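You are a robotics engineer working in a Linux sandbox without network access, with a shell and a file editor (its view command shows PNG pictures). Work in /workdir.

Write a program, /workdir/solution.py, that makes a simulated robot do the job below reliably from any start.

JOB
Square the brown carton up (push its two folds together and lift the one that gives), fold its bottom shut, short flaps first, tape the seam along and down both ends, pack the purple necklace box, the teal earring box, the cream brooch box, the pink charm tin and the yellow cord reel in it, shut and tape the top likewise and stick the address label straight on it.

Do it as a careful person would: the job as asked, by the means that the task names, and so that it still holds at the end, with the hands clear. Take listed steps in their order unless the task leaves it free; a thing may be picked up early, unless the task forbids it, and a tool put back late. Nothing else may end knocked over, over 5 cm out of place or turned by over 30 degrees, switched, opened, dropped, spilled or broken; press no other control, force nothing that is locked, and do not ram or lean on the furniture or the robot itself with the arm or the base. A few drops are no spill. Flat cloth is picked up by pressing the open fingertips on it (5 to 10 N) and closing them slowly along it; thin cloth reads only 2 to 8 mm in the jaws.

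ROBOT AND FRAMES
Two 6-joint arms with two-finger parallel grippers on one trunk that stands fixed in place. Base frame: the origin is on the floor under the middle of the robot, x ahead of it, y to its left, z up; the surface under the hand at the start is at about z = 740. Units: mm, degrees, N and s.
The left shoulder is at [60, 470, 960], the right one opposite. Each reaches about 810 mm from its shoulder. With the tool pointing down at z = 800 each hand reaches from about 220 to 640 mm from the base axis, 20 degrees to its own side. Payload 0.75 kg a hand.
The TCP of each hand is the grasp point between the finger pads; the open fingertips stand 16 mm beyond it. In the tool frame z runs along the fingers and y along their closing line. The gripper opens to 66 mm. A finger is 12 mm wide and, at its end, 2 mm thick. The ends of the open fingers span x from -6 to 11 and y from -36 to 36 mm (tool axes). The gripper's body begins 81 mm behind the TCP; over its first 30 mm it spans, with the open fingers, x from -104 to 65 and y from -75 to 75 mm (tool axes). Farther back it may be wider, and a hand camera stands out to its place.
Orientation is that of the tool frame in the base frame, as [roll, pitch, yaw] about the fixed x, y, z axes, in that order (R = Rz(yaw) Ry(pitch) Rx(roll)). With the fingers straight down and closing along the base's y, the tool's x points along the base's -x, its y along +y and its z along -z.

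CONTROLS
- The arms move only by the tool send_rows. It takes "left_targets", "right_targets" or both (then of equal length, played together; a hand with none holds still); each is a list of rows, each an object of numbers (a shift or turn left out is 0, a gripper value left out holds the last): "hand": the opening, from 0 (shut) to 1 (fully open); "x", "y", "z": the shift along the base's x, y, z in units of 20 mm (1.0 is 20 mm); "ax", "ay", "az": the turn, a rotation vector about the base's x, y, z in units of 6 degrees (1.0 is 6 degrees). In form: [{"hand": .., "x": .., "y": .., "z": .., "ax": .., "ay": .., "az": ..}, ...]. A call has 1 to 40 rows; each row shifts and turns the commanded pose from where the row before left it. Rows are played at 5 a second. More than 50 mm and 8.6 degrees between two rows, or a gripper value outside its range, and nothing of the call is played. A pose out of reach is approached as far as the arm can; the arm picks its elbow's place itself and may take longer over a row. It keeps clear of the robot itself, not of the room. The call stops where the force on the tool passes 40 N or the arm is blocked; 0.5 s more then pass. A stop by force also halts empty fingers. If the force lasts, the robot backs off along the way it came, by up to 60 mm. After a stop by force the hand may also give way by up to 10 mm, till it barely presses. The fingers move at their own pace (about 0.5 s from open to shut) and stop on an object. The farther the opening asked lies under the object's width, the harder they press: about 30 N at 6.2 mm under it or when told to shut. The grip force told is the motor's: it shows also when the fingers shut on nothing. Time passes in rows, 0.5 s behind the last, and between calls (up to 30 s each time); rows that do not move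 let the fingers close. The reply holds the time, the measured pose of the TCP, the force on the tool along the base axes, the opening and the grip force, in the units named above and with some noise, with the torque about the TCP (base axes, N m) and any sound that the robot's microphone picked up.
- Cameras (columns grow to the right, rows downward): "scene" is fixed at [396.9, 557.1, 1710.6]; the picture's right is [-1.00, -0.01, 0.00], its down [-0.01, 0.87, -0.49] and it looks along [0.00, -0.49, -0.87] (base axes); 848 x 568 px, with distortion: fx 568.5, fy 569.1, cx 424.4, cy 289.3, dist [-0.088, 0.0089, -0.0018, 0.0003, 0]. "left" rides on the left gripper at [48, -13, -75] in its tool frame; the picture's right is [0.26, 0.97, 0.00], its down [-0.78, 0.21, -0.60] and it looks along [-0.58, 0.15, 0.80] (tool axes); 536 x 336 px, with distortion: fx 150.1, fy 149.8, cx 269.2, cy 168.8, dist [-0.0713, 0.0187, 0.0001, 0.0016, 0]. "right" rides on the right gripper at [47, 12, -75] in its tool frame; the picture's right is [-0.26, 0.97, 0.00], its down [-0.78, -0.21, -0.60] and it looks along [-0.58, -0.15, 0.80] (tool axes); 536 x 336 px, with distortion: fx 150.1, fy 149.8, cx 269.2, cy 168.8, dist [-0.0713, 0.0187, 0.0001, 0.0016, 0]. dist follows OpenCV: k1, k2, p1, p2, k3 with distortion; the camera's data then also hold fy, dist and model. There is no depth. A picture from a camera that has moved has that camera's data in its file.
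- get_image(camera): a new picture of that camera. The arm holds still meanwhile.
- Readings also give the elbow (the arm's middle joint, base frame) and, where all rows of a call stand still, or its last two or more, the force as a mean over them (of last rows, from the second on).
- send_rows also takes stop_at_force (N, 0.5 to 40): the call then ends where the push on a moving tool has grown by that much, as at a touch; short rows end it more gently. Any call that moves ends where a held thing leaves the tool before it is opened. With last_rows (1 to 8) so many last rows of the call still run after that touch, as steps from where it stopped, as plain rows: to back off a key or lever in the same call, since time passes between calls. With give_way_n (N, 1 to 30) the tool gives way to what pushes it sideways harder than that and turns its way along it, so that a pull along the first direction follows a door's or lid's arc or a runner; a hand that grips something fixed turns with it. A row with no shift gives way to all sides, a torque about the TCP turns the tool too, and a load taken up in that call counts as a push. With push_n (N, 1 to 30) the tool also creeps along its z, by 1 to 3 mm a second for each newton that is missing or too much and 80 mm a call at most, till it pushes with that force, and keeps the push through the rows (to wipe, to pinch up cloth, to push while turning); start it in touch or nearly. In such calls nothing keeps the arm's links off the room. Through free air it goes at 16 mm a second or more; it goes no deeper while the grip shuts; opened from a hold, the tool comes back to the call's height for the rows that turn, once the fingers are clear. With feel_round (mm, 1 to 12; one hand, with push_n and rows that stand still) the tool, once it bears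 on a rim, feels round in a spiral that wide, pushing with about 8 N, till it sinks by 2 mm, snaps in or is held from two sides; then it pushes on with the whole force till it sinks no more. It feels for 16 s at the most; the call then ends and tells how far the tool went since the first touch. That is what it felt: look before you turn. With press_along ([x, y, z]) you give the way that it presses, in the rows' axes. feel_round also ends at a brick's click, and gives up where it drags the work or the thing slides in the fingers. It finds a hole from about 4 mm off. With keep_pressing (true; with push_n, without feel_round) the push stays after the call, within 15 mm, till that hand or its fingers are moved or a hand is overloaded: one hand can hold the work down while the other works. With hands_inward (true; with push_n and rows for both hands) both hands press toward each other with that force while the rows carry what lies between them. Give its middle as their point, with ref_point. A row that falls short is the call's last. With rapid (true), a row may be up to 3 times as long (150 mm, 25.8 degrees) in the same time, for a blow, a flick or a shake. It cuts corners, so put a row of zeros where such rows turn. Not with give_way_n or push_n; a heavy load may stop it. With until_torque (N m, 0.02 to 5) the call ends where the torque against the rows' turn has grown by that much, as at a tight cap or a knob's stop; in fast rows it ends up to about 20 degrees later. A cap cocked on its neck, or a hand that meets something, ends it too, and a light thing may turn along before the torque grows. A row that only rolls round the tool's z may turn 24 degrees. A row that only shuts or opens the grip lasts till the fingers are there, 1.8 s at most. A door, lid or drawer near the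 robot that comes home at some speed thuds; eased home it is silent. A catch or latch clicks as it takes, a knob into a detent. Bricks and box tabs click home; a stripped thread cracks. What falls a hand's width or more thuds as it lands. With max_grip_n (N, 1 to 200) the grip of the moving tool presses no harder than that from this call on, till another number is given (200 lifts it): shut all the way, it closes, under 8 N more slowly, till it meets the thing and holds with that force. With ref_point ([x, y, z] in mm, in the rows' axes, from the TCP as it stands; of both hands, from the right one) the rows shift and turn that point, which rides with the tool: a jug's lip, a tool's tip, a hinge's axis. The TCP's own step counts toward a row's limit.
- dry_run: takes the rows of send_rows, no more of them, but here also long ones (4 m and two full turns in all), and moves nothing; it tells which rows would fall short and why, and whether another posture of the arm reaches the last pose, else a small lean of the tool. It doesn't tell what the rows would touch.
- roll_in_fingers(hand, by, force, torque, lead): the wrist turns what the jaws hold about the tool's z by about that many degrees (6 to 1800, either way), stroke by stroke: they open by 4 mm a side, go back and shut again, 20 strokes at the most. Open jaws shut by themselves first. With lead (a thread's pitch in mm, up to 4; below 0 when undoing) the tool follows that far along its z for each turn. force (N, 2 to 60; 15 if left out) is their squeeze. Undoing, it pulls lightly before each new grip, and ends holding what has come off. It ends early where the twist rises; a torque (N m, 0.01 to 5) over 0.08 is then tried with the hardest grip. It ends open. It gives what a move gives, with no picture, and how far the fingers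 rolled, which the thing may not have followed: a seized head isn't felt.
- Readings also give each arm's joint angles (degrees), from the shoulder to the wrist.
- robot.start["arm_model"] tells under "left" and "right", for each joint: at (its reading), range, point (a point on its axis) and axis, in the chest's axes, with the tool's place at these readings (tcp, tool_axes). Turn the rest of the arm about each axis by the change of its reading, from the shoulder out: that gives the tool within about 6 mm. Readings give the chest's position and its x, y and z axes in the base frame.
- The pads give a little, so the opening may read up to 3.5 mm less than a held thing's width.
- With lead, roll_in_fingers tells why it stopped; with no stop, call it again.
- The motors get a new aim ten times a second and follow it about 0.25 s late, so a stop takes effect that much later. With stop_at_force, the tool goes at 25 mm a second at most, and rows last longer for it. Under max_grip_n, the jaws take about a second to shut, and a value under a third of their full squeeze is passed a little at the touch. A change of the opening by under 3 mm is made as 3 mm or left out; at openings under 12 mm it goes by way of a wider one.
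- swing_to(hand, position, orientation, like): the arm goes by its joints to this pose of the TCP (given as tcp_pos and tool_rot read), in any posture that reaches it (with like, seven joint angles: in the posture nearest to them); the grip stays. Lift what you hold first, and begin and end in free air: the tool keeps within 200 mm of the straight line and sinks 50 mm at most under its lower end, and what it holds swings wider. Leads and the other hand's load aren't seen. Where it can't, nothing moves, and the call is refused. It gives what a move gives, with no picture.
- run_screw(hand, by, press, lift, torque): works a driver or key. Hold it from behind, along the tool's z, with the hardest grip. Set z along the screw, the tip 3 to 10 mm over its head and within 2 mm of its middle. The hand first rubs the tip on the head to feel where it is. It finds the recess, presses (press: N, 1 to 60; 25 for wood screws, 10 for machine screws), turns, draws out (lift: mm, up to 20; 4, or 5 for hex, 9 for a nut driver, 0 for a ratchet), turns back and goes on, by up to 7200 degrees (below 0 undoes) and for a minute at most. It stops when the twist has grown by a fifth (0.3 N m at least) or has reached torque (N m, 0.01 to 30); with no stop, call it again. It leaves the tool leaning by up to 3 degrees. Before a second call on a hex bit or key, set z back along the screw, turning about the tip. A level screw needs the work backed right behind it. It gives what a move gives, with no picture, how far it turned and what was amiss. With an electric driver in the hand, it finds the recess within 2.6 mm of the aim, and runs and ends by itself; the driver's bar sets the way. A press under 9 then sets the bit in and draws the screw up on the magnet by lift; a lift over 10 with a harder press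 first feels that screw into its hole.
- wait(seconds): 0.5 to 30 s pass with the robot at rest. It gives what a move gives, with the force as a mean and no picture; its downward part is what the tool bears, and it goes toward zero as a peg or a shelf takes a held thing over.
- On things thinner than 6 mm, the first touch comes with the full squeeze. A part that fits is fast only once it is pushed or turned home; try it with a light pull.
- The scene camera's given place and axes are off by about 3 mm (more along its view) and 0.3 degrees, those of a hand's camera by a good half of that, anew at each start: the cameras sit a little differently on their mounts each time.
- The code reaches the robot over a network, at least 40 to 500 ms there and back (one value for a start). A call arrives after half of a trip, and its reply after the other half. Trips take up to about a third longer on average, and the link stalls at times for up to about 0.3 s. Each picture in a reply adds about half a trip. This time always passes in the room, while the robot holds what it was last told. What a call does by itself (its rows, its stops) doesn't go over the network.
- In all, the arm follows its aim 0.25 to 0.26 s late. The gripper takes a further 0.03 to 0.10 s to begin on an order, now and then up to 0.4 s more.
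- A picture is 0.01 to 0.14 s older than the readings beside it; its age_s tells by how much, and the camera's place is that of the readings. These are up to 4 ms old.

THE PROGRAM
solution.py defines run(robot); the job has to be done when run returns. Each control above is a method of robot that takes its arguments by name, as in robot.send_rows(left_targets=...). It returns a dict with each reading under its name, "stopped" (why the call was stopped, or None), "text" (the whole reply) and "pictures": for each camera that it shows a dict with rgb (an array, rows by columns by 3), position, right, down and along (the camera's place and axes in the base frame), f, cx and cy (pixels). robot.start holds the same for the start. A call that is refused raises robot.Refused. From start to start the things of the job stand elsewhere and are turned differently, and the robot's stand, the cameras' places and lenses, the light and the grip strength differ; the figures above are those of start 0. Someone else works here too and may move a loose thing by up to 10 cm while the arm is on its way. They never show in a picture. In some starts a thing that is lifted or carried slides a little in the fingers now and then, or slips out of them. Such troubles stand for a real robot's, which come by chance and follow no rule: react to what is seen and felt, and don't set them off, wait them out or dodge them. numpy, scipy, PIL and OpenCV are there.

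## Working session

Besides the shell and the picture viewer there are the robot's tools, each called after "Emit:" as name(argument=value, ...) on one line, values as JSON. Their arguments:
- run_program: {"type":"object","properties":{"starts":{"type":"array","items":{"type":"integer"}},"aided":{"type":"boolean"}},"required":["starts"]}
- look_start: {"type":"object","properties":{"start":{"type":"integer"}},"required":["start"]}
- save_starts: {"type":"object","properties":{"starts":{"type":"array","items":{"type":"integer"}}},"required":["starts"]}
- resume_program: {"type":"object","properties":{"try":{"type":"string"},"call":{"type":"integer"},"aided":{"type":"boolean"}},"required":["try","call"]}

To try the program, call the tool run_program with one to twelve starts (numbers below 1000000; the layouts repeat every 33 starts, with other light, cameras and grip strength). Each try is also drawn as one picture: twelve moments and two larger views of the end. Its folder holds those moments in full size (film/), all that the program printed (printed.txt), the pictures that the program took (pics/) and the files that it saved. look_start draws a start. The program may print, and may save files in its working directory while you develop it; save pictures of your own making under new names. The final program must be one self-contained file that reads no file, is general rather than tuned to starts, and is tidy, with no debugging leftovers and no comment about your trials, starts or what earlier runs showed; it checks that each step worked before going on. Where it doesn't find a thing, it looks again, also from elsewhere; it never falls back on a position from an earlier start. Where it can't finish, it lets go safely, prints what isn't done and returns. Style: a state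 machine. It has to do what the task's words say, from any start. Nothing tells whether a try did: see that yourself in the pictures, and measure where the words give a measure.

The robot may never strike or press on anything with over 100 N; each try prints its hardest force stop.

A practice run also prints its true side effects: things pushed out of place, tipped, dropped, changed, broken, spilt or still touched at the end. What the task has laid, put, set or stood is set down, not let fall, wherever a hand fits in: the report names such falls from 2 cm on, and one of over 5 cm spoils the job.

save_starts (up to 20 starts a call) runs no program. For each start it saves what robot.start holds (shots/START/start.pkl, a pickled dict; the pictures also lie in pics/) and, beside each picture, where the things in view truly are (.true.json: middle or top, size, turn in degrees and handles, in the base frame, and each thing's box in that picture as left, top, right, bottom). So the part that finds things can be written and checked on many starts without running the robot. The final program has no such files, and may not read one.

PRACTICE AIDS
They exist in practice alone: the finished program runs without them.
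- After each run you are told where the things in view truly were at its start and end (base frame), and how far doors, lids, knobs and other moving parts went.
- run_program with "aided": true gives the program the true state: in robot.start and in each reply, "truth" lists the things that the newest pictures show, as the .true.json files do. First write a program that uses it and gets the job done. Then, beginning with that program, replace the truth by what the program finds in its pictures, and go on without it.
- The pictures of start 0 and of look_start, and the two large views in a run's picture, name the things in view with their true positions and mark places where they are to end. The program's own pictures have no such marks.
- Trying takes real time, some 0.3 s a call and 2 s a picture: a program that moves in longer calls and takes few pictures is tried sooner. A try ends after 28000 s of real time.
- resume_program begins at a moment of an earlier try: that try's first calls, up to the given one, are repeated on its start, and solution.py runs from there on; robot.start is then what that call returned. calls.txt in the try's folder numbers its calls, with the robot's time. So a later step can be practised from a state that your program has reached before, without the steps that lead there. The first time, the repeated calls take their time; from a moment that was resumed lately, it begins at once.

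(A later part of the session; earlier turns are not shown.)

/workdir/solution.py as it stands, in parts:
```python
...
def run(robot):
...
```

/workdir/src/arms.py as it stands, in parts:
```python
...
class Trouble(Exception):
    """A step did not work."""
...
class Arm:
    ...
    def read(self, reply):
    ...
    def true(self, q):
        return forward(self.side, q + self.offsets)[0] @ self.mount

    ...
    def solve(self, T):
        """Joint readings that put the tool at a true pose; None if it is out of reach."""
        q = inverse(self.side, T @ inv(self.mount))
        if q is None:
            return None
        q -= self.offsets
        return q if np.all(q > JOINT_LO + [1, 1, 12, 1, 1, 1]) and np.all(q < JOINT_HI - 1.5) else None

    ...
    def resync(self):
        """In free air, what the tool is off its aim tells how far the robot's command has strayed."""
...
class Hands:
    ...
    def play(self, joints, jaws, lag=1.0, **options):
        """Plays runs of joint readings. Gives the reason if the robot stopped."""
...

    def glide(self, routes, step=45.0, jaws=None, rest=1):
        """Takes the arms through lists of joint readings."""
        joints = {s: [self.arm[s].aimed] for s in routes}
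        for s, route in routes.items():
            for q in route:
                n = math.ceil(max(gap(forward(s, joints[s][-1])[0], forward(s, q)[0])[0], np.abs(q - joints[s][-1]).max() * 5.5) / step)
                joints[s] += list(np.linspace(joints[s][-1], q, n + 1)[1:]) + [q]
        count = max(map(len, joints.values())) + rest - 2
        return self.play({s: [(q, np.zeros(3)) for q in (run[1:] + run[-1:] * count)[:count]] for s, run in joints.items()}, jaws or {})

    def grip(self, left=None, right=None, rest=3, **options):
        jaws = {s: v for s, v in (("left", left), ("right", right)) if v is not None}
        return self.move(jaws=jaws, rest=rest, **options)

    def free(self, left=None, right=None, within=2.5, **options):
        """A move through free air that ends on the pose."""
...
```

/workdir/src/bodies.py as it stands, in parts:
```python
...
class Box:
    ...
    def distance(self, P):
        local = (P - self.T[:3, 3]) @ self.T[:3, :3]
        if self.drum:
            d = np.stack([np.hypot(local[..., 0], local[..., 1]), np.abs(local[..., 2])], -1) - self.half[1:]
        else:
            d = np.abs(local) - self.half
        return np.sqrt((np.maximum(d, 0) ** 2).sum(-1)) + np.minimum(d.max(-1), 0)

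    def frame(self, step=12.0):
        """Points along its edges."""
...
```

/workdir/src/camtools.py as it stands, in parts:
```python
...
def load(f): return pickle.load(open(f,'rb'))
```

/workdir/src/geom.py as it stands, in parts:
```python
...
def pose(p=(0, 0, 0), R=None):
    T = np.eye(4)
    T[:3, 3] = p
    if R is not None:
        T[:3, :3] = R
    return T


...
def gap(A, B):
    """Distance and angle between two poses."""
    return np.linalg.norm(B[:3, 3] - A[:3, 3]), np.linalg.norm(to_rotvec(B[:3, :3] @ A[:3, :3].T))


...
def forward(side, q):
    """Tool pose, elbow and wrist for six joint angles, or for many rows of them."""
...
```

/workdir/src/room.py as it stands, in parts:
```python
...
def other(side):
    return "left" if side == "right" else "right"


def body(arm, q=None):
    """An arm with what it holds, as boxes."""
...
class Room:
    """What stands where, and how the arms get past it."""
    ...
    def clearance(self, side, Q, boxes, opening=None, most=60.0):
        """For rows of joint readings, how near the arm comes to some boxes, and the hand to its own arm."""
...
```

```bash
cd /workdir && for r in 040 042 043 044 045 046 047 050; do echo "=== $r"; cat runs/${r}_start0/solution.py; done
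```

```text
=== 040
import sys; sys.path.insert(0,'/workdir/src')
from dev import *
def run(robot):
    b=Bot(robot); c=see(b,'s')
    b.grip(right=40); T=pose(b.R.goal[:3,3],rot(Y,-35)@b.R.goal[:3,:3]); b.move(right=[T,shifted(T,Z*40)]); c=see(b,'turned')
    W=dict(right='front',left='back')
    def push(s,a,r=55,lean=20,out=2):
        F=c.flap(BOTTOM,W[s],a); n=c.wall(W[s])[:3,1]
        return tip(apply(F,(0,out,r)),aim(-Z*cosd(lean)-n*sind(lean),x=-X))
    b.glide(**{s:push(s,0,110,20,30) for s in SIDE},jaws=dict(left=0,right=0)); b.free(**{s:push(s,0,55,20,25) for s in SIDE},step=10); b.show('ready')
    a0=-10
    for a1 in (15,30,50,70,88):
        st=b.move(**{s:[push(s,a,np.interp(a,(0,90),(55,45)),np.interp(a,(0,90),(20,30))) for a in np.linspace(a0,a1,4)] for s in SIDE},step=6); b.show(a1); see(b,'in%d'%a1); a0=a1
        if st: break
    see(b,'e',('left','right'))
=== 042
import sys; sys.path.insert(0,'/workdir/src')
from dev import *
def run(robot):
    b=Bot(robot); c=see(b,'s')
    b.move(left=shifted(b.L.goal,vec(0,150,60)),right=shifted(b.R.goal,vec(0,-30,60)))
    F=c.flap(BOTTOM,'front'); G=pose(apply(F,(0,0,FLAP-15))-Y*20,aim(-Z*cosd(20)+Y*sind(20),x=Y))
    b.glide(right=shifted(G,Z*50),jaws=dict(right=40)); b.free(right=G,step=10); b.grip(right=0)
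    g=inv(c.T)@b.R.goal; T1=pose((375,-40,867),rot(Z,90-heading(c.T[:3,0])+90)@c.T[:3,:3])
    b.move(right=[blend(c.T,T1,s)@g for s in np.linspace(0,1,10)[1:]],step=10,turn=4)
    b.grip(right=40); T=pose(b.R.goal[:3,3],rot(Y,-35)@b.R.goal[:3,:3]); b.move(right=[T,shifted(T,Z*40)]); c=see(b,'turned')
    W=dict(right='front',left='back')
    def push(s,a,r=55,lean=20,out=2):
        F=c.flap(BOTTOM,W[s],a); n=c.wall(W[s])[:3,1]
        return tip(apply(F,(0,out,r)),aim(-Z*cosd(lean)-n*sind(lean),x=-X))
    b.glide(**{s:push(s,0,110,20,30) for s in SIDE},jaws=dict(left=0,right=0)); b.free(**{s:push(s,0,55,20,25) for s in SIDE},step=10); b.show('ready')
    way=lambda a0,a1:{s:[push(s,a,np.interp(a,(0,90),(55,45)),np.interp(a,(0,90),(20,35))) for a in np.linspace(a0,a1,9)] for s in SIDE}
    b.move(**way(-10,98),step=6); b.show('shut'); see(b,'shut')
    b.move(**way(98,20),step=8); b.move(**{s:shifted(b.arm[s].goal,vec(0,60*SIDE[s],40)) for s in SIDE}); c=see(b,'rest')
    # fetch the gun
    t=b.mem['things']['red tape gun']; G=pose(t['centre'],rot(Z,t['yaw'])); g=pose((-46,-17,0),aim(-Z,x=-X))
    b.glide(right=shifted(G@g,Z*100),jaws=dict(right=66)); b.free(right=G@g,step=12); b.grip(right=0); b.mem['grasp']=inv(G)@b.R.at
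    b.move(right=shifted(b.R.goal,Z*40),step=8); b.R.weight=4; b.move(right=shifted(b.R.goal,Z*150),step=12); b.show('lifted'); see(b,'lifted'); regrasp(b)
=== 043
import sys; sys.path.insert(0,'/workdir/src')
from dev import *
def run(robot):
    b=Bot(robot); c=see(b,'s')
    o=c.T[:3,3].copy(); top=918.3; far=o[0]+113.5
    Rh=aim(-Z*cosd(25)+X*sind(25),x=X); hold=lambda x,z: tip(vec(x,o[1],z),Rh)
    b.glide(left=hold(o[0]-60,1000),jaws=dict(left=66)); b.move(left=hold(o[0]-60,top),step=8); b.move(push=dict(left=-Z*20),least=3); b.show('hold','l'); c=see(b,'hold')
    P=lambda x,z,a: gun_pose(vec(x,o[1],z),Z,-X,a)@b.mem['grasp']
    b.move(right=[gun_pose(vec(560,-200,980),Z,-X,120)@b.mem['grasp'],P(far+40,950,170)],step=12,turn=4); b.show('there','r'); see(b,'there'); regrasp(b)
    b.free(right=P(far+30,top-50,170),step=12); see(b,'low'); regrasp(b); print(b.R.q)
    b.move(right=P(far+12,top-50,170),step=4); b.move(push=dict(right=-X*6),least=3); b.show('touch'); see(b,'touch',('scene','right')); regrasp(b,0)
    b.move(right=P(far+12,top-4,170),step=5); b.show('up'); see(b,'up',('scene','right')); regrasp(b,0)
    for k in (30,60,90):
        b.move(right=P(far+12*cosd(k),top+12*sind(k),170),push=dict(right=-X*6*cosd(k)-Z*10*sind(k)),least=2,rest=0)
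    b.move(right=P(far-30,top+12,170),step=5); b.show('on'); see(b,'on',('scene','right','left')); regrasp(b,0)
    b.move(right=P(far-80,top+12,175),step=5); b.show('on2'); see(b,'on2',('scene','right','left')); regrasp(b,0)
    print([t for k,t in b.truth.items() if 'tape' in k and 'gun' not in k])
=== 044
import sys; sys.path.insert(0,'/workdir/src')
from dev import *
def run(robot):
    b=Bot(robot); c=see(b,'s'); regrasp(b)
    o=c.T[:3,3].copy(); top=918.3; far=o[0]+113.5; near=o[0]-113.5
    Rh=aim(-Z*cosd(25)+X*sind(25),x=X); hold=lambda x,z: tip(vec(x,o[1],z),Rh)
    P=lambda x,z,a: gun_pose(vec(x,o[1],z),Z,-X,a)@b.mem['grasp']
    G=b.R.at@inv(b.mem['grasp']); print('alpha', np.degrees(np.arctan2(G[2,1],G[2,0])))
    b.move(right=P(far-45,top+12,170),step=5,turn=3); b.show('a'); see(b,'a',('scene','right','left')); regrasp(b,1)
    b.move(left=hold(near+15,top),step=8)
    b.move(right=P(far-90,top+12,170),step=5); b.show('b'); see(b,'b',('scene','right','left')); regrasp(b,1)
    b.move(left=hold(near+15,top+10),push=dict(left=0*Z),step=8); b.show('off'); see(b,'c',('scene','right','left')); regrasp(b,1)
=== 045
import sys; sys.path.insert(0,'/workdir/src')
from dev import *
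def run(robot):
    b=Bot(robot); c=see(b,'s'); regrasp(b)
    o=c.T[:3,3].copy(); top=918.3; far=o[0]+113.5; near=o[0]-113.5
    P=lambda x,z,a: gun_pose(vec(x,o[1],z),Z,-X,a)@b.mem['grasp']
    def al():
        G=b.R.at@inv(b.mem['grasp']); return 'alpha %.0f'%np.degrees(np.arctan2(G[2,1],G[2,0]))
    print(al())
    b.move(left=shifted(b.L.goal,Z*15),push=dict(left=0*Z),step=8)
    Rh=aim(-Z*cosd(35)-Y*sind(35),x=-Y); hold=lambda x,z: tip(vec(x,o[1]+58,z),Rh)
    b.glide(left=[shifted(b.L.goal,vec(0,130,40)),shifted(hold(o[0]+10,top+30),Y*50),hold(o[0]+10,top+20)]); b.move(left=hold(o[0]+10,top),step=8); b.move(push=dict(left=-Z*20),least=3)
    b.show('hold'); see(b,'h'); regrasp(b)
    for x,a in ((360,160),(320,150),(280,140),(near,130)):
        b.move(right=P(x,top+12,a),step=5,turn=3); b.show(x,'r'); see(b,'x%d'%x,quiet=1); regrasp(b,1); print(al())
    for k,a in ((30,120),(60,110),(90,100)):
        b.move(right=P(near-12*sind(k),top+12*cosd(k),a),push=dict(right=X*6*sind(k)-Z*8*cosd(k)),step=4,turn=3); b.show(k,'r'); see(b,'k%d'%k,quiet=1); regrasp(b,1); print(al())
    b.move(right=P(near-12,top-55,100),step=5); b.show('down','r'); see(b,'down',('scene','right')); regrasp(b,1); print(al())
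=== 046
import sys; sys.path.insert(0,'/workdir/src')
from dev import *
def run(robot):
    b=Bot(robot); c=see(b,'s'); regrasp(b)
    o=c.T[:3,3].copy(); top=918.3; far=o[0]+113.5; near=o[0]-113.5
    P=lambda x,z,a: gun_pose(vec(x,o[1],z),Z,-X,a)@b.mem['grasp']
    def al():
        G=b.R.at@inv(b.mem['grasp']); return 'alpha %.0f'%np.degrees(np.arctan2(G[2,1],G[2,0]))
    print(al(), b.R.q)
    for k,a in ((60,119),(90,119)):
        b.move(right=P(near-12*sind(k),top+12*cosd(k),a),push=dict(right=X*6*sind(k)-Z*8*cosd(k)),step=4,turn=3); b.show(k,'r'); see(b,'k%d'%k,quiet=1); regrasp(b,1); print(al(), b.R.q)
    b.move(right=P(near-12,top-55,119),step=5); b.show('down','r'); see(b,'down',('scene','right')); regrasp(b,1); print(al(), b.R.q)
    b.move(right=P(near-12,top-55,135),step=5,turn=3); b.show('tilt','r'); see(b,'tilt',('scene','right')); regrasp(b,1); print(al(), b.R.q)
    b.move(right=P(near-40,top-55,135),push=dict(right=0*X),step=5,turn=3); b.show('away','r'); see(b,'away',('scene','right')); regrasp(b,1); print(al(), b.R.q)
    b.move(right=P(near-70,top-15,135),step=5,turn=3); b.show('away2','r'); see(b,'away2',('scene','right')); regrasp(b,1); print(al(), b.R.q)
=== 047
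import sys; sys.path.insert(0,'/workdir/src')
from dev import *
def run(robot):
    b=Bot(robot); c=see(b,'s'); regrasp(b)
    o=c.T[:3,3].copy(); top=918.3; far=o[0]+113.5; near=o[0]-113.5
    P=lambda x,z,a: gun_pose(vec(x,o[1],z),Z,-X,a)@b.mem['grasp']
    def rep(n,cams=('scene',)):
        b.show(n,'r'); see(b,n,cams,quiet=1); regrasp(b,0); G=gun_true(b,b.R.at@inv(b.mem['grasp']))
        print('   alpha %.0f'%np.degrees(np.arctan2(G[2,1],G[2,0])), b.R.q, b.R.aimed)
    b.move(right=P(near-30,top-12,119),step=8,turn=3); rep('a')
    b.move(right=P(near-12,top-12,119),step=4); rep('b')
    b.move(push=dict(right=X*4),least=3); rep('c')
    b.move(right=P(near-12,top-55,119),step=5); rep('down',('scene','right'))
    b.move(right=P(near-12,top-55,132),step=5,turn=3); rep('t132')
    b.move(right=P(near-12,top-55,145),step=5,turn=3); rep('t145',('scene','right'))
    b.move(right=P(near-50,top-40,135),push=dict(right=0*X),step=5,turn=3); rep('away',('scene','right'))
=== 050
import sys; sys.path.insert(0,'/workdir/src')
from dev import *
def lab(b,n,cams=('scene','right')):
    see(b,n,cams,quiet=1); t=b.truth.get('address label'); f=b.truth.get('label feeder')
    b.show(n,'r'); print('    ',t and {k:v for k,v in t.items() if k not in('name','box')}, f and f['centre'])
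def run(robot):
    b=Bot(robot); see(b,'s'); F=pose((405,-452,815),rot(Z,-3))
    for hd,tilt in ((-40,30),):
        z=rot(Z,hd)@vec(cosd(tilt),0,-sind(tilt))
        for sx in (1,-1):
            R=F[:3,:3]@aim(z,x=sx*np.cross(Z,z)); T=tip(apply(F,(-41,18,0)),R); print(sx,b.R.solve(T),b.R.solve(shifted(T,-R[:,2]*30)))
    R=F[:3,:3]@aim(z,x=np.cross(Z,z)); T=tip(apply(F,(-41,18,0)),R)
    pre=shifted(T,-unit(R[:,2]*[1,1,0])*35)
    b.glide(right=[shifted(pre,Z*130),shifted(pre,Z*40)],jaws=dict(right=30)); b.free(right=pre,step=10); lab(b,'pre')
    b.move(right=T,step=6); lab(b,'in')
    b.grip(right=0,rest=5); lab(b,'grip')
    b.move(right=shifted(T,vec(-20,0,15)),step=4); lab(b,'p1')
    b.move(right=shifted(T,vec(-30,10,60)),step=6); lab(b,'p2')
    b.move(right=shifted(T,vec(30,120,120)),step=10); lab(b,'p3')
```

View /workdir/start0/pics/000_scene.png

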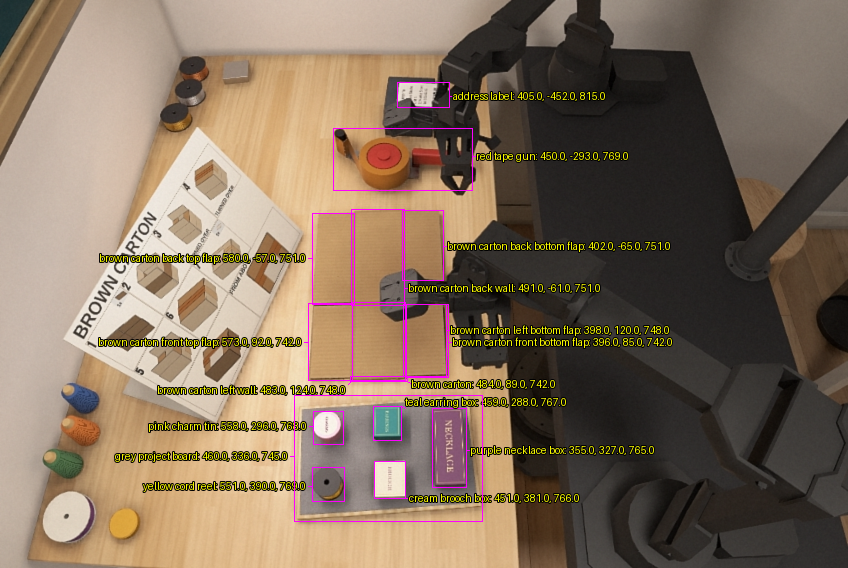

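```bash
cd /workdir && cat exp/l1.py exp/a6.py exp/a7.py exp/t2.py; python3 exp/l1.py | head -60; ls shots/0 shots/0/pics
```

```text
import sys; sys.path.insert(0,'/workdir/src')
from camtools import *
import json
ims=[]
for s in range(33):
    st=pickle.load(open(f'/workdir/shots/{s}/start.pkl','rb')); p=st['pictures']['scene']
    F=pose((0,0,740),np.column_stack([-Y,X,Z]))
    im=ortho(p,F,(-600,700),(200,950),0.245,grid=0)
    for x in (300,400,500,600,700): cv2.line(im,(0,int((950-x)*.245)),(8,int((950-x)*.245)),(0,0,255),1)
    cv2.line(im,(0,int((950-650)*.245)),(400,int((950-650)*.245)),(0,0,255),1); cv2.line(im,(int(600*.245),0),(int(600*.245),400),(0,0,255),1)
    cv2.putText(im,str(s),(2,14),0,0.5,(255,255,255),2); ims.append(im)
    th={t['name']:t for t in json.load(open(f'/workdir/shots/{s}/pics/000_scene.true.json'))['things']}
    it=[t for k,t in th.items() if any(w in k for w in('box','tin','reel'))]
    print(s,[ (k[:5],*map(int,th[k]['centre'][:2]),int(th[k]['yaw'])) for k in('brown carton','grey project board','red tape gun','address label') if k in th], len(it),'dmax',int(max(np.hypot(t['centre'][0]-60,t['centre'][1]-470) for t in it)), 'ymin',int(min(t['centre'][1] for t in it)))
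ims+= [ims[0]*0]*3
cv2.imwrite('/workdir/v/m.png',np.vstack([np.hstack(ims[i:i+4]) for i in range(0,20,4)]))
cv2.imwrite('/workdir/v/m1.png',np.vstack([np.hstack(ims[i:i+4]) for i in range(20,36,4)]))
import sys; sys.path.insert(0,'/workdir/src')
from vision0 import *
import pickle
np.set_printoptions(precision=1, suppress=True, linewidth=200)
def tcp(r,h): return pose(r[h+'_tcp_pos'],Rotation.from_euler('xyz',r[h+'_tool_rot'],degrees=True).as_matrix())
def rect(F,sx,sy,z,step=8):
    c=np.array([[1,1],[1,-1],[-1,-1],[-1,1]])*[sx/2,sy/2]; P=[];D=[]
    for a,b in zip(c,np.roll(c,-1,0)):
        n=max(3,int(np.linalg.norm(b-a)/step))
        for s in (np.arange(n)+.5)/n: P.append([*(a+(b-a)*s),z]); D.append([*unit(b-a),0])
    return apply(F,P),np.array(D)@F[:3,:3].T
def circ(F,r,z,n=20):
    a=np.linspace(0,2*np.pi,n,endpoint=False)
    return apply(F,np.c_[r*np.cos(a),r*np.sin(a),0*a+z]),np.c_[-np.sin(a),np.cos(a),0*a]@F[:3,:3].T
def model(T):
    E=[]
    for n in ('purple necklace box','teal earring box','cream brooch box','label feeder','address label'):
        t=T[n]; E.append(rect(pose(t['centre'],rot(Z,t['yaw'])),t['size'][0],t['size'][1],t['size'][2]/2,6))
    for n in ('pink charm tin','yellow cord reel'):
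        t=T[n]; E.append(circ(pose(t['centre']),t['size'][0]/2,t['size'][2]/2))
    t=T['grey project board']; E.append(rect(pose(t['centre'],rot(Z,t['yaw'])),182,292,5.5))
    t=T['red tape gun']; G=pose(t['centre'],rot(Z,t['yaw']))
    E.append(circ(G@pose([38.5,9,0]),37.5,25,40)); E.append(circ(G@pose([141.5,-50,0]),12,28,10))
    t=T['brown carton']; C=pose(t['centre'],rot(Z,t['yaw']))
    E.append(rect(C@pose([75,0,0]),370,254,8))
    return np.vstack([e[0] for e in E]),np.vstack([e[1] for e in E])
def fit(v,P,D,T0,tool,draw=None):
    dark=(v.lab[...,0]<28).astype(np.uint8); n,l=cv2.connectedComponents(dark)
    m=np.isin(l,[k for k in np.unique(l[-5:]) if k>0]).astype(np.uint8)
    v.free=1-cv2.dilate(m,np.ones((9,9),np.uint8))
    def cam(x): return pose(tool+x[:3],from_rotvec(x[3:]))@pose(-tool)@T0
    g=[cv2.Sobel(v.lab,cv2.CV_32F,*d,ksize=3)/8 for d in((1,0),(0,1))]
    mag=np.minimum(np.sqrt((g[0]**2+g[1]**2).sum(-1)),6); mag=cv2.GaussianBlur(mag,(0,0),1.0)*v.free
    rng=np.random.default_rng(0)
    uv=v.project(P,T0); ok=v.sees(uv,8)&(apply(inv(T0),P)[:,2]>50)
    if ok.sum()<60: return None
    mu=np.zeros(6); sd=vec(6,6,6,2.5,2.5,2.5); Cv=np.diag(sd**2)
    for it in range(8):
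        xs=rng.multivariate_normal(mu,Cv,250); sc=np.array([v.sample(v.project(P[ok],cam(x))[None],mag).mean() for x in xs])
        e=xs[np.argsort(-sc)[:25]]; mu=e.mean(0); Cv=0.7*np.cov(e.T)+0.3*Cv
    x=mu
    for reach in (4,3,2,2):
        T=cam(x); uv=v.project(P,T); ok=v.sees(uv)&(apply(inv(T),P)[:,2]>50); Q=P[ok]; uv=uv[ok]
        t=v.project(Q+D[ok],T)-uv; t/=np.linalg.norm(t,axis=1)[:,None]; n=t[:,::-1]*[1,-1]
        s,gr=v.profiles(uv,n,reach,0.25); m=np.linalg.norm(gr,axis=-1); k=m.argmax(1); good=(k>0)&(k<len(s)-1)&(m.max(1)>2)
        tgt=uv+n*s[k][:,None]
        for i in range(4):
            r=((v.project(Q,cam(x))-tgt)*n).sum(1)
            J=np.array([((v.project(Q,cam(x+d*0.01))-tgt)*n).sum(1)-r for d in np.eye(6)]).T/0.01
            w=good/(1+(r/0.6)**2)/0.7**2; H=J.T@(J*w[:,None])+np.diag(1/(2*sd)**2)
            x=x-np.linalg.solve(H,J.T@(w*r)+x/(2*sd)**2)
    if draw is not None:
        im=cv2.resize(v.rgb[...,::-1],None,fx=1.5,fy=1.5,interpolation=cv2.INTER_CUBIC)
        for p in v.project(Q,cam(x))*1.5+.25: cv2.circle(im,tuple(np.int32(p*16)),12,(0,255,0),-1,cv2.LINE_AA,4)
        draw.append(im)
    return x,np.sqrt(np.diag(np.linalg.inv(H))),(good&(abs(r)<1)).mean(),ok.sum(),np.linalg.inv(H)
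if __name__=='__main__':
  out={}; ims=[]
  for st in (0,7,29):
    log=pickle.load(open(f'/workdir/runs/008_start{st}/log.pkl','rb'))
    T={t['name']:t for d in log if 'left' in d for h in SIDE for t in d[h][1]}
    P,D=model(T)
    for h in SIDE:
        for i,d in enumerate(log):
            if h not in d: continue
            v=View(d[h][0]); Tt=tcp(d['r'],h); res=fit(v,P,D,v.T,Tt[:3,3],ims if st==0 and h=='right' else None)
            if res is None: continue
            q=np.array(d['r'][h+'_joint angles'])[[0,1,3,4,5,6]]
            out[st,h,i]=dict(q=q,x=res[0],sd=res[1],cov=res[4],inl=res[2],n=res[3],T=Tt,tag=d['tag'],cmd=d['cmd'][h],cam=v.T)
            if st==0: print(h,i,q,res[0],res[1],'%.2f'%res[2],res[3])
  pickle.dump(out,open('/workdir/exp/hid.pkl','wb'))
  cv2.imwrite('/workdir/v/m.png',np.vstack([np.hstack(ims[i:i+4:2]) for i in (0,4,8)]))
import sys; sys.path.insert(0,'/workdir/src')
from geom import *
import pickle
from scipy.optimize import least_squares
np.set_printoptions(precision=1, suppress=True, linewidth=200)
D=pickle.load(open('/workdir/exp/hid.pkl','rb'))
def grav(h,q):
    T,e,w=forward(h,q); J=jacobian(h,q); ax=J[3:].T; s=shoulder(h)
    m=[((s+e)/2,0.8,1),((e+w)/2,0.9,2),(w+T[:3,2]*90-T[:3,0]*15,0.9,5)]
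    pts=[s,s,e,w,w,w]
    return np.array([sum(ax[j]@np.cross((c-pts[j])/1000,-Z*9.81*k) for c,k,last in m if j<=last) for j in range(6)])
def basis(h,d,kinds):
    q=d['q']; J=jacobian(h,q); R=d['T'][:3,:3]; B=[];S=[]
    if 'off' in kinds: B+=list(J.T); S+=[2]*6
    if 'tool' in kinds:
        B+=[np.r_[R[:,i],0,0,0] for i in range(3)]+[np.r_[0,0,0,R[:,i]] for i in range(3)]; S+=[4]*3+[3]*3
    g=grav(h,q)
    if 'flex' in kinds: B+=[J[:,j]*g[j] for j in (1,2,3,4)]; S+=[.3,.5,2,2]
    if 'dir' in kinds:
        e=inverse(h,d['cmd'])[0]-q; B+=[J[:,j]*np.clip(e[j]*3,-1,1) for j in range(6)]; S+=[.5]*6
    if 'base' in kinds: B+=[np.r_[np.eye(3)[i],0,0,0] for i in range(3)]+[np.r_[np.radians(np.cross(a,d['T'][:3,3]-shoulder(h))),a] for a in (X,Y)]; S+=[4]*3+[1,1]
    if 'gain' in kinds: B+=[J[:,j]*(q[j]-[25,0,100,0,60,0][j])/57 for j in range(6)]; S+=[1]*6
    return np.array(B).T,np.array(S)
for kinds in (['off'],['tool'],['off','tool'],['off','tool','flex'],['off','tool','dir'],['off','tool','base'],['off','tool','gain']):
    print(kinds)
    for st in (0,7,29):
        for h in SIDE:
            ds=[d for k,d in D.items() if k[:2]==(st,h) and d['inl']>0.6]
            Bs=[basis(h,d,kinds)[0] for d in ds]; S=basis(h,ds[0],kinds)[1]
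            Ls=[np.linalg.cholesky(np.linalg.inv(4*d['cov']+np.diag([1,1,1,.04,.04,.04]))).T for d in ds]
            f=lambda p:np.concatenate([L@(B@p-d['x']) for B,L,d in zip(Bs,Ls,ds)]+[p/S])
            s=least_squares(f,0*S,loss='soft_l1'); r=np.array([B@s.x-d['x'] for B,d in zip(Bs,ds)])
            print('  ',st,h,len(ds),'cost %.1f'%(s.cost/len(ds)),1.48*np.median(abs(r),0),s.x)
import sys; sys.path.insert(0,'/workdir/src')
from room import *
import pickle,time
np.set_printoptions(precision=1,suppress=True,linewidth=200)
st=pickle.load(open('/workdir/shots/0/start.pkl','rb'))
arms={s:Arm(s,st) for s in SIDE}; R=Room(arms)
R.things['carton']=Carton(pose((400,-30,866),np.column_stack([Y,X,-Z])),90)
print(len(PALM_POINTS), forward('left',arms['left'].q)[0][:3,3], st['left_tcp_pos'])
a=arms['left']; a.aimed=a.solve(pose((400,150,800),aim(leaning(Y,30),x=-X)))
g=a.solve(pose((290,-60,960),aim(leaning(Y,30),x=-X))); B=R.boxes()+body(arms['right'],arms['right'].solve(pose((200,-300,1000),aim(-Z,x=-X))))
t=time.time(); print(R.clearance('left',[a.aimed,g],B)); print(np.array(R.route('left',g,B)),a.aimed,time.time()-t)
0 [('brown', 484, 89, -87), ('grey ', 460, 336, 95), ('red t', 450, -293, -3), ('addre', 405, -452, -93)] 5 dmax 527 ymin 288
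1 [('brown', 412, 28, -78), ('addre', 353, -465, -112)] 5 dmax 587 ymin 236
2 [('brown', 468, 55, -91), ('grey ', 383, 347, 4), ('addre', 331, -503, -92)] 5 dmax 432 ymin 249
3 [('brown', 419, 63, -73), ('grey ', 512, 374, 114), ('addre', 367, -423, -120)] 5 dmax 568 ymin 328
4 [('brown', 480, -10, -90), ('grey ', 453, 215, 91), ('addre', 404, -510, -90)] 5 dmax 574 ymin 167
5 [('brown', 493, 100, -93), ('grey ', 584, 364, -107), ('addre', 342, -514, -65)] 5 dmax 639 ymin 318
6 [('brown', 457, 46, -125), ('grey ', 436, 341, -84), ('addre', 314, -462, -95)] 5 dmax 494 ymin 285
7 [('brown', 456, 14, -82), ('grey ', 525, 333, -129), ('red t', 425, -317, -1), ('addre', 376, -467, -104)] 5 dmax 583 ymin 267
8 [('brown', 439, 102, -79), ('grey ', 489, 388, 70), ('addre', 447, -462, -76)] 5 dmax 538 ymin 311
9 [('brown', 417, 33, -69), ('grey ', 573, 354, -119), ('addre', 428, -488, -55)] 5 dmax 627 ymin 303
10 [('brown', 380, 63, -89), ('grey ', 468, 352, -110), ('addre', 354, -460, -90)] 5 dmax 529 ymin 307
11 [('brown', 421, 55, -86), ('addre', 454, -429, -89)] 5 dmax 592 ymin 277
12 [('brown', 436, 58, -71), ('grey ', 523, 384, -19), ('addre', 379, -427, -111)] 5 dmax 516 ymin 280
13 [('brown', 424, 11, -93), ('addre', 393, -562, -56)] 5 dmax 669 ymin 202
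14 [('grey ', 464, 392, 46), ('addre', 397, -435, -82)] 5 dmax 516 ymin 292
15 [('brown', 389, 63, -83), ('addre', 405, -442, -76)] 5 dmax 560 ymin 298
16 [('brown', 462, 27, -91), ('addre', 335, -466, -108)] 5 dmax 649 ymin 273
17 [('brown', 430, 40, -90), ('grey ', 519, 335, 45), ('addre', 406, -486, -120)] 5 dmax 583 ymin 234
18 [('brown', 372, 98, -93), ('grey ', 552, 341, 92), ('addre', 328, -414, -80)] 5 dmax 613 ymin 293
19 [('brown', 390, 26, -84), ('grey ', 601, 332, 172), ('addre', 335, -468, -112)] 5 dmax 606 ymin 228
20 [('brown', 403, 39, -89), ('addre', 393, -484, -63)] 5 dmax 639 ymin 271
21 [('brown', 430, 40, -90), ('grey ', 428, 362, 119), ('addre', 354, -460, -90)] 5 dmax 485 ymin 312
22 [('brown', 409, 80, -109), ('addre', 347, -483, -103)] 5 dmax 545 ymin 318
23 [('brown', 430, 40, -90), ('grey ', 538, 306, -102), ('addre', 354, -460, -90)] 5 dmax 609 ymin 260
24 [('brown', 407, -24, -58), ('grey ', 442, 306, -117), ('addre', 421, -523, -120)] 5 dmax 520 ymin 259
25 [('brown', 447, 36, -93), ('addre', 364, -470, -109)] 5 dmax 631 ymin 326
26 [('grey ', 560, 337, 167), ('addre', 410, -505, -100)] 5 dmax 570 ymin 235
27 [('brown', 437, -24, -77), ('grey ', 446, 278, 57), ('addre', 410, -547, -84)] 5 dmax 531 ymin 186
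28 [('brown', 480, 40, -90), ('grey ', 496, 337, -176), ('addre', 475, -485, -66)] 5 dmax 502 ymin 232
29 [('brown', 430, 40, -90), ('grey ', 510, 344, 136), ('red t', 457, -287, 2), ('addre', 414, -463, -105)] 5 dmax 557 ymin 268
30 [('brown', 440, 64, -113), ('addre', 356, -415, -117)] 5 dmax 624 ymin 332
31 [('brown', 420, 101, -107), ('grey ', 534, 400, 4), ('addre', 333, -454, -79)] 5 dmax 550 ymin 302
32 [('brown', 380, 70, -68), ('grey ', 504, 388, 25), ('addre', 361, -402, -92)] 5 dmax 546 ymin 282
shots/0:
pics
start.pkl

shots/0/pics:
000_left.json
000_left.png
000_left.true.json
000_right.json
000_right.png
000_right.true.json
000_scene.json
000_scene.png
000_scene.true.json
```

```bash
cd /workdir && cat runs/047_start0/printed.txt | head -40; cat runs/043_start0/printed.txt | head -40; cat runs/020_start0/printed.txt | head -30; python3 -c "
import json
for t in json.load(open('shots/0/pics/000_scene.true.json'))['things']:
    if not t['name'].startswith('brown carton '): print({k:v for k,v in t.items() if k!='box'})
"
```

```text
    s c=377,-41,866 x=-1.00,-0.01,-0.00 z=0.00,0.00,-1.00 th=87.7 B=90,90,90,90 T=0,0,1,-0 err=0.6
   gun off [0.3 0.1 0.3] roller [191.6 -43.  904.6] axis [  0.  -57.3   0. ]
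[212] a | R p=88,-41,1032 e=0,-1,3 r=-0,1,0 F=-1,1,5 j=22
   gun off [-0.   0.1 -0.6] roller [231.3 -40.3 907.8] axis [  0.5 -57.3   0.1]
   alpha 120 [ 79.7  -1.2 143.6 157.2  56.8 -55.1] [ 80.1  -0.7 143.8 158.5  57.4 -56.6]
[214] b | R p=106,-42,1032 e=0,-1,4 r=-0,0,0 F=-6,-10,1 j=22
   gun off [-1.1 -0.  -0. ] roller [251.9 -41.5 910.1] axis [  0.9 -57.3   1. ]
   alpha 119 [ 75.4  -0.7 142.7 152.1  57.4 -52.2] [ 75.9  -0.1 143.  153.5  58.1 -53.7]
[216] c | R p=108,-42,1034 e=2,-1,5 r=0,1,0 F=-5,-11,1 j=22
    ['heard: rip']
   gun off [-0.2 -0.3 -0.5] roller [250.2 -42.  908.8] axis [ -0.  -57.3  -0. ]
   alpha 121 [ 75.3  -0.7 142.7 152.4  57.8 -51.6] [ 75.9  -0.1 143.  153.5  58.1 -53.7]
[218] down | R p=101,-42,992 e=-5,-1,6 r=0,1,1 F=-6,2,6 j=22
    ['heard: rip']
   gun off [ 0.1 -3.1  3.5] roller [252.  -47.7 878.8] axis [ -1.6 -57.3   1. ]
   alpha 116 [ 76.    8.2 144.3 154.3  67.5 -56.8] [ 75.9   9.2 144.4 155.7  68.  -58.3]
[221] t132 | R p=137,-43,1019 e=0,-2,4 r=0,1,0 F=-5,2,-15 j=22
    ['heard: rip']
   gun off [-0.6 -2.4  1.4] roller [250.5 -49.8 868.2] axis [ -0.9 -57.3   2. ]
   alpha 132 [ 69.1   4.1 141.8 147.1  63.5 -36.9] [ 69.5   4.7 141.9 148.   63.8 -39.1]
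[223] t145 | R p=175,-41,1039 e=1,-0,2 r=0,2,0 F=-5,4,-15 j=22
    ['heard: snap']
   gun off [ 0.3 -2.8  1. ] roller [249.2 -50.2 865. ] axis [ -1.4 -57.2   2.1]
   alpha 146 [ 62.2   2.9 137.8 139.2  62.  -17.1] [ 62.6   3.1 138.1 139.9  62.  -19.4]
[226] away | R p=108,-42,1037 e=1,-1,1 r=-0,1,-0 F=5,13,-12 j=22
   gun off [-0.2 -2.2  0.4] roller [212.5 -50.7 880.6] axis [ -1.6 -57.2   2.1]
   alpha 135 [ 76.2  -1.2 142.9 154.5  57.5 -37.5] [ 76.3  -0.7 142.9 154.7  58.3 -38.1]
    s c=374,-42,866 x=-1.00,0.00,-0.00 z=0.00,0.00,-1.00 th=87.4 B=46,90,44,90 T=0,0,0,-0 err=0.7
[154] hold | L p=307,-45,934 e=-1,-3,1 r=-0,-0,-0 F=2,-10,20 j=65
    hold c=374,-42,866 x=-1.00,0.00,0.00 z=-0.00,-0.00,-1.00 th=87.4 B=90,90,90,90 T=0,0,0,-0 err=0.8
[157] there | R p=529,-42,1138 e=0,1,-1 r=0,1,-0 F=-20,-12,-7 j=22
    there c=374,-42,866 x=-1.00,-0.00,0.00 z=-0.00,-0.00,-1.00 th=87.4 B=90,90,90,90 T=0,0,0,-0 err=0.7
   gun off [ 0.6  3.9 -0.6] roller [520.3 -28.7 947.9] axis [ -0.3 -57.2  -3.9]
    low c=374,-42,866 x=-1.00,0.00,0.00 z=-0.00,-0.00,-1.00 th=87.5 B=90,90,90,90 T=0,0,0,-0 err=0.7
   gun off [-0.   0.1  0.8] roller [520.8 -44.2 865.7] axis [  0.1 -57.3   0.1]
[27.3 38.2 70.2 92.2 65.7 59.4]
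[164] touch | L p=307,-45,934 e=-1,-3,1 r=-0,-0,0 F=3,-9,20 j=65 | R p=503,-40,1056 e=-2,2,-3 r=-0,-1,0 F=20,9,-10 j=22
    touch c=374,-42,866 x=-1.00,0.00,0.00 z=-0.00,-0.00,-1.00 th=87.5 B=90,90,90,90 T=0,0,0,-0 err=0.7
   gun off [-0.6 -0.4 -0.6] roller [500.4 -42.6 865.7] axis [  0.7 -57.3   0.9]
[167] up | L p=307,-45,934 e=-1,-3,1 r=-0,-0,0 F=4,-9,20 j=65 | R p=500,-37,1105 e=-4,4,-0 r=0,-2,1 F=11,4,-11 j=22
    up c=374,-42,866 x=-1.00,0.00,0.00 z=-0.00,-0.00,-1.00 th=87.5 B=90,90,90,90 T=0,0,0,-0 err=0.7
   gun off [-0.8 -0.  -0.9] roller [499.9 -38.  915.4] axis [  1.8 -57.3   0.1]
[173] on | L p=307,-45,934 e=-1,-3,1 r=-0,-0,0 F=2,-9,20 j=65 | R p=473,-48,1104 e=11,-6,-17 r=-2,-2,-1 F=23,9,-6 j=23
    on c=374,-42,866 x=-1.00,0.00,0.00 z=-0.00,-0.00,-1.00 th=87.5 B=90,90,90,90 T=0,0,0,-0 err=0.7
   gun off [-0.1  0.9  7.6] roller [502.4 -52.  914. ] axis [ -0.6 -57.3   1.1]
[177] on2 | L p=307,-45,934 e=-1,-3,1 r=-0,-0,1 F=4,-12,21 j=65 | R p=437,-48,1117 e=8,-7,-3 r=-1,-4,-1 F=18,8,-2 j=27
    ['heard: rip']
    on2 c=374,-42,866 x=-1.00,0.00,0.00 z=-0.00,0.00,-1.00 th=87.7 B=90,90,90,90 T=0,0,0,-0 err=0.7
   gun off [-0.6  0.9 12.8] roller [466.7 -45.  931. ] axis [ -0.  -57.3  -0. ]
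[]
[3] (array([477. , 211.9, 744. ]), array([ 496.2, -183.8,  745.8])) | L p=476,226,755 e=-1,1,-1 r=-0,0,-0 F=1,1,7 j=66 | R p=497,-198,757 e=-2,-1,1 r=0,1,-0 F=-18,-9,14 j=65
[4] (array([477.3, 211.9, 744. ]), array([ 496.7, -183.6,  745.6])) | L p=477,227,755 e=-0,1,2 r=-0,0,-0 F=-6,4,12 j=66 | R p=498,-198,757 e=-1,-1,4 r=0,0,-0 F=-22,-11,19 j=64
[5] (array([477.5, 212. , 743.8]), array([ 498.6, -183.2,  745.6])) | L p=477,227,755 e=-0,1,5 r=-0,0,0 F=-16,8,17 j=66 | R p=499,-198,757 e=0,-1,6 r=1,0,0 F=-27,-14,21 j=64
(array([476.8, 212.4, 743.9]), array([ 497.7, -185.1,  746.8]))
(array([479.2, 207.6, 747.3]), array([ 497.9, -181. ,  748.7]))
(array([478. , 205.1, 744. ]), array([ 496.7, -177.1,  749.4]))
(array([478.1, 204.6, 744. ]), array([ 499.5, -173.7,  752.4]))
(array([478.9, 201.9, 743.9]), array([ 499.1, -171.4,  749.6]))
[11]  | L p=476,211,755 e=-2,-3,-3 r=0,1,-0 F=-11,15,6 j=66 | R p=500,-183,761 e=1,2,-2 r=0,-0,0 F=-7,-13,4 j=66
    c body [484  88 742] yaw -87.0 tilt 0 lw=2
(array([476.1, 196.2, 743.9]), array([ 498.9, -168.1,  749.6]))
[15] 16 | L p=474,211,755 e=-0,-3,-2 r=-0,0,-1 F=15,5,-8 j=66 | R p=490,-183,762 e=-5,2,-6 r=-0,1,0 F=18,-4,-10 j=66
    a0 body [482  88 743] yaw -87.0 tilt 0 lw=2.4
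[17] 20 | L p=471,211,756 e=-1,-2,-2 r=-0,-0,-0 F=16,9,-8 j=66 | R p=487,-182,767 e=-5,3,-6 r=-0,1,0 F=18,-8,-8 j=66
    a1 body [479  88 743] yaw -87.0 tilt 1 lw=4.2
[19] 24 | L p=468,211,756 e=-1,-2,-2 r=0,-0,-0 F=17,14,-8 j=66 | R p=484,-182,772 e=-5,4,-6 r=-0,1,0 F=17,-11,-8 j=66
    a2 body [477  88 743] yaw -87.0 tilt 1 lw=6.4
(array([468.4, 196.5, 744.4]), array([ 483.2, -167.4,  761.2]))
{'name': 'brown carton', 'centre': [484.0, 89.0, 742.0], 'size': [220.0, 101.0, 4.0], 'yaw': -87.0, 'tilt': 0, 'foot_top_z': [740.0, 743.0]}
{'name': 'purple necklace box', 'centre': [355.0, 327.0, 765.0], 'size': [125.0, 50.0, 28.0], 'yaw': 92.0, 'tilt': 0, 'foot_top_z': [751.0, 779.0]}
{'name': 'teal earring box', 'centre': [459.0, 288.0, 767.0], 'size': [52.0, 46.0, 32.0], 'yaw': 92.0, 'tilt': 0, 'foot_top_z': [751.0, 783.0]}
{'name': 'cream brooch box', 'centre': [451.0, 381.0, 766.0], 'size': [56.0, 50.0, 30.0], 'yaw': 92.0, 'tilt': 0, 'foot_top_z': [751.0, 781.0]}
{'name': 'pink charm tin', 'centre': [558.0, 296.0, 768.0], 'size': [48.0, 48.0, 35.0], 'yaw': 95.0, 'tilt': 0, 'foot_top_z': [751.0, 786.0]}
{'name': 'yellow cord reel', 'centre': [551.0, 390.0, 769.0], 'size': [46.0, 46.0, 36.0], 'yaw': 95.0, 'tilt': 0, 'foot_top_z': [751.0, 787.0]}
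{'name': 'address label', 'centre': [405.0, -452.0, 815.0], 'size': [76.0, 114.0, 0.0], 'yaw': -93.0, 'tilt': 0, 'foot_top_z': [814.0, 816.0]}
{'name': 'red tape gun', 'centre': [450.0, -293.0, 769.0], 'size': [307.0, 125.0, 58.0], 'yaw': -3.0, 'tilt': 0, 'foot_top_z': [740.0, 798.0], 'handles': [[356.0, -305.0, 769.0]]}
{'name': 'grey project board', 'centre': [460.0, 336.0, 745.0], 'size': [190.0, 300.0, 11.0], 'yaw': 95.0, 'tilt': 0, 'foot_top_z': [740.0, 751.0]}
```

```bash
cd /workdir && cat >> src/room.py <<'EOF'

    def space(self, boxes, but=()):
        """How near some boxes come to the loose things in the room."""
        P = np.vstack([box.frame() for box in boxes])
        return min(box.distance(P).min() for box in self.boxes(("table",) + tuple(but)))


class Mover(Hands):
    """Hands that know the room."""

    def __init__(self, robot):
        super().__init__(robot)
        self.room = Room(self.arm)

    def travel(self, left=None, right=None, jaws=None, but=(), step=45.0):
        """Takes one or both hands through free air to a pose."""
        goals = {side: self.arm[side].solve(T) for side, T in (("left", left), ("right", right)) if T is not None}
        if any(q is None for q in goals.values()):
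            raise Trouble("a hand cannot reach its place")
        for side, opening in (jaws or {}).items():
            self.arm[side].opening = opening
        room, boxes = self.room, self.room.boxes(but)
        for attempt in range(3):
            order = sorted(goals, key=lambda s: -room.clearance(s, goals[s], body(self.arm[other(s)]))[0])
            routes, at = {}, {side: arm.aimed for side, arm in self.arm.items()}
            for side in order:
                routes[side] = room.route(side, goals[side], boxes + body(self.arm[other(side)], at[other(side)]))
                at[side] = goals[side]
            runs = self.spread(routes, step)
            together = len(runs) == 2 and all(room.clearance("left", a, body(self.arm["right"], b))[0] > 45
                                              for a, b in zip(runs["left"], runs["right"]))
            batches = [runs] if together else [self.spread({side: routes[side]}, step) for side in order]
            if not any(self.glide(batch, {s: o for s, o in (jaws or {}).items() if s in batch}) for batch in batches):
                break
        else:
            raise Trouble("an arm is stopped on its way")
        for side in goals:
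            if self.arm[side].lost or gap(self.arm[side].at, self.arm[side].goal)[0] > 12:
                T = self.arm[side].goal
                self.arm[side].resync()
                self.free(**{side: T})
EOF
python3 - <<'EOF'
import re
s=open('/workdir/src/arms.py').read()
a=s.index('    def glide('); b=s.index('    def grip(')
s=s[:a]+'''    def spread(self, routes, step):
        """Rows of joint readings, as many for each arm, that lead along routes."""
        runs = {s: [self.arm[s].aimed] for s in routes}
        for s, route in routes.items():
            for q in route:
                last = runs[s][-1]
                n = math.ceil(max(gap(forward(s, last)[0], forward(s, q)[0])[0], np.abs(q - last).max() * 5.5) / step)
                runs[s] += list(np.linspace(last, q, n + 1)[1:]) + [q]
        count = max(map(len, runs.values()))
        return {s: (run + run[-1:] * count)[1:count] for s, run in runs.items()}

    def glide(self, runs, jaws):
        return self.play({s: [(q, np.zeros(3)) for q in run] for s, run in runs.items()}, jaws)

'''+s[b:]
open('/workdir/src/arms.py','w').write(s)
EOF
python3 - <<'EOF'
import json,pickle
for s in range(40):
    out={}
    for cam in ('scene','left','right'):
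        for t in json.load(open(f'/workdir/shots/{s}/pics/000_{cam}.true.json'))['things']: out[t['name']]=t
    g=out.get('red tape gun'); print(s, g and (g['centre'][:2],g['yaw']), 'board' if 'grey project board' in out else '-', end=' | ')
EOF
```

```text
0 ([450.0, -293.0], -3.0) board | 1 None - | 2 None board | 3 None board | 4 None board | 5 None board | 6 None board | 7 ([425.0, -317.0], -1.0) board | 8 None board | 9 None board | 10 None board | 11 None - | 12 None board | 13 None - | 14 None board | 15 None - | 16 None - | 17 None board | 18 None board | 19 None board | 20 None - | 21 None board | 22 None - | 23 None board | 24 None board | 25 None - | 26 None board | 27 None board | 28 None board | 29 ([457.0, -287.0], 2.0) board | 30 None - | 31 None board | 32 None board | 33 None board | 34 None board | 35 None board | 36 None board | 37 None board | 38 None board | 39 None board | 
```

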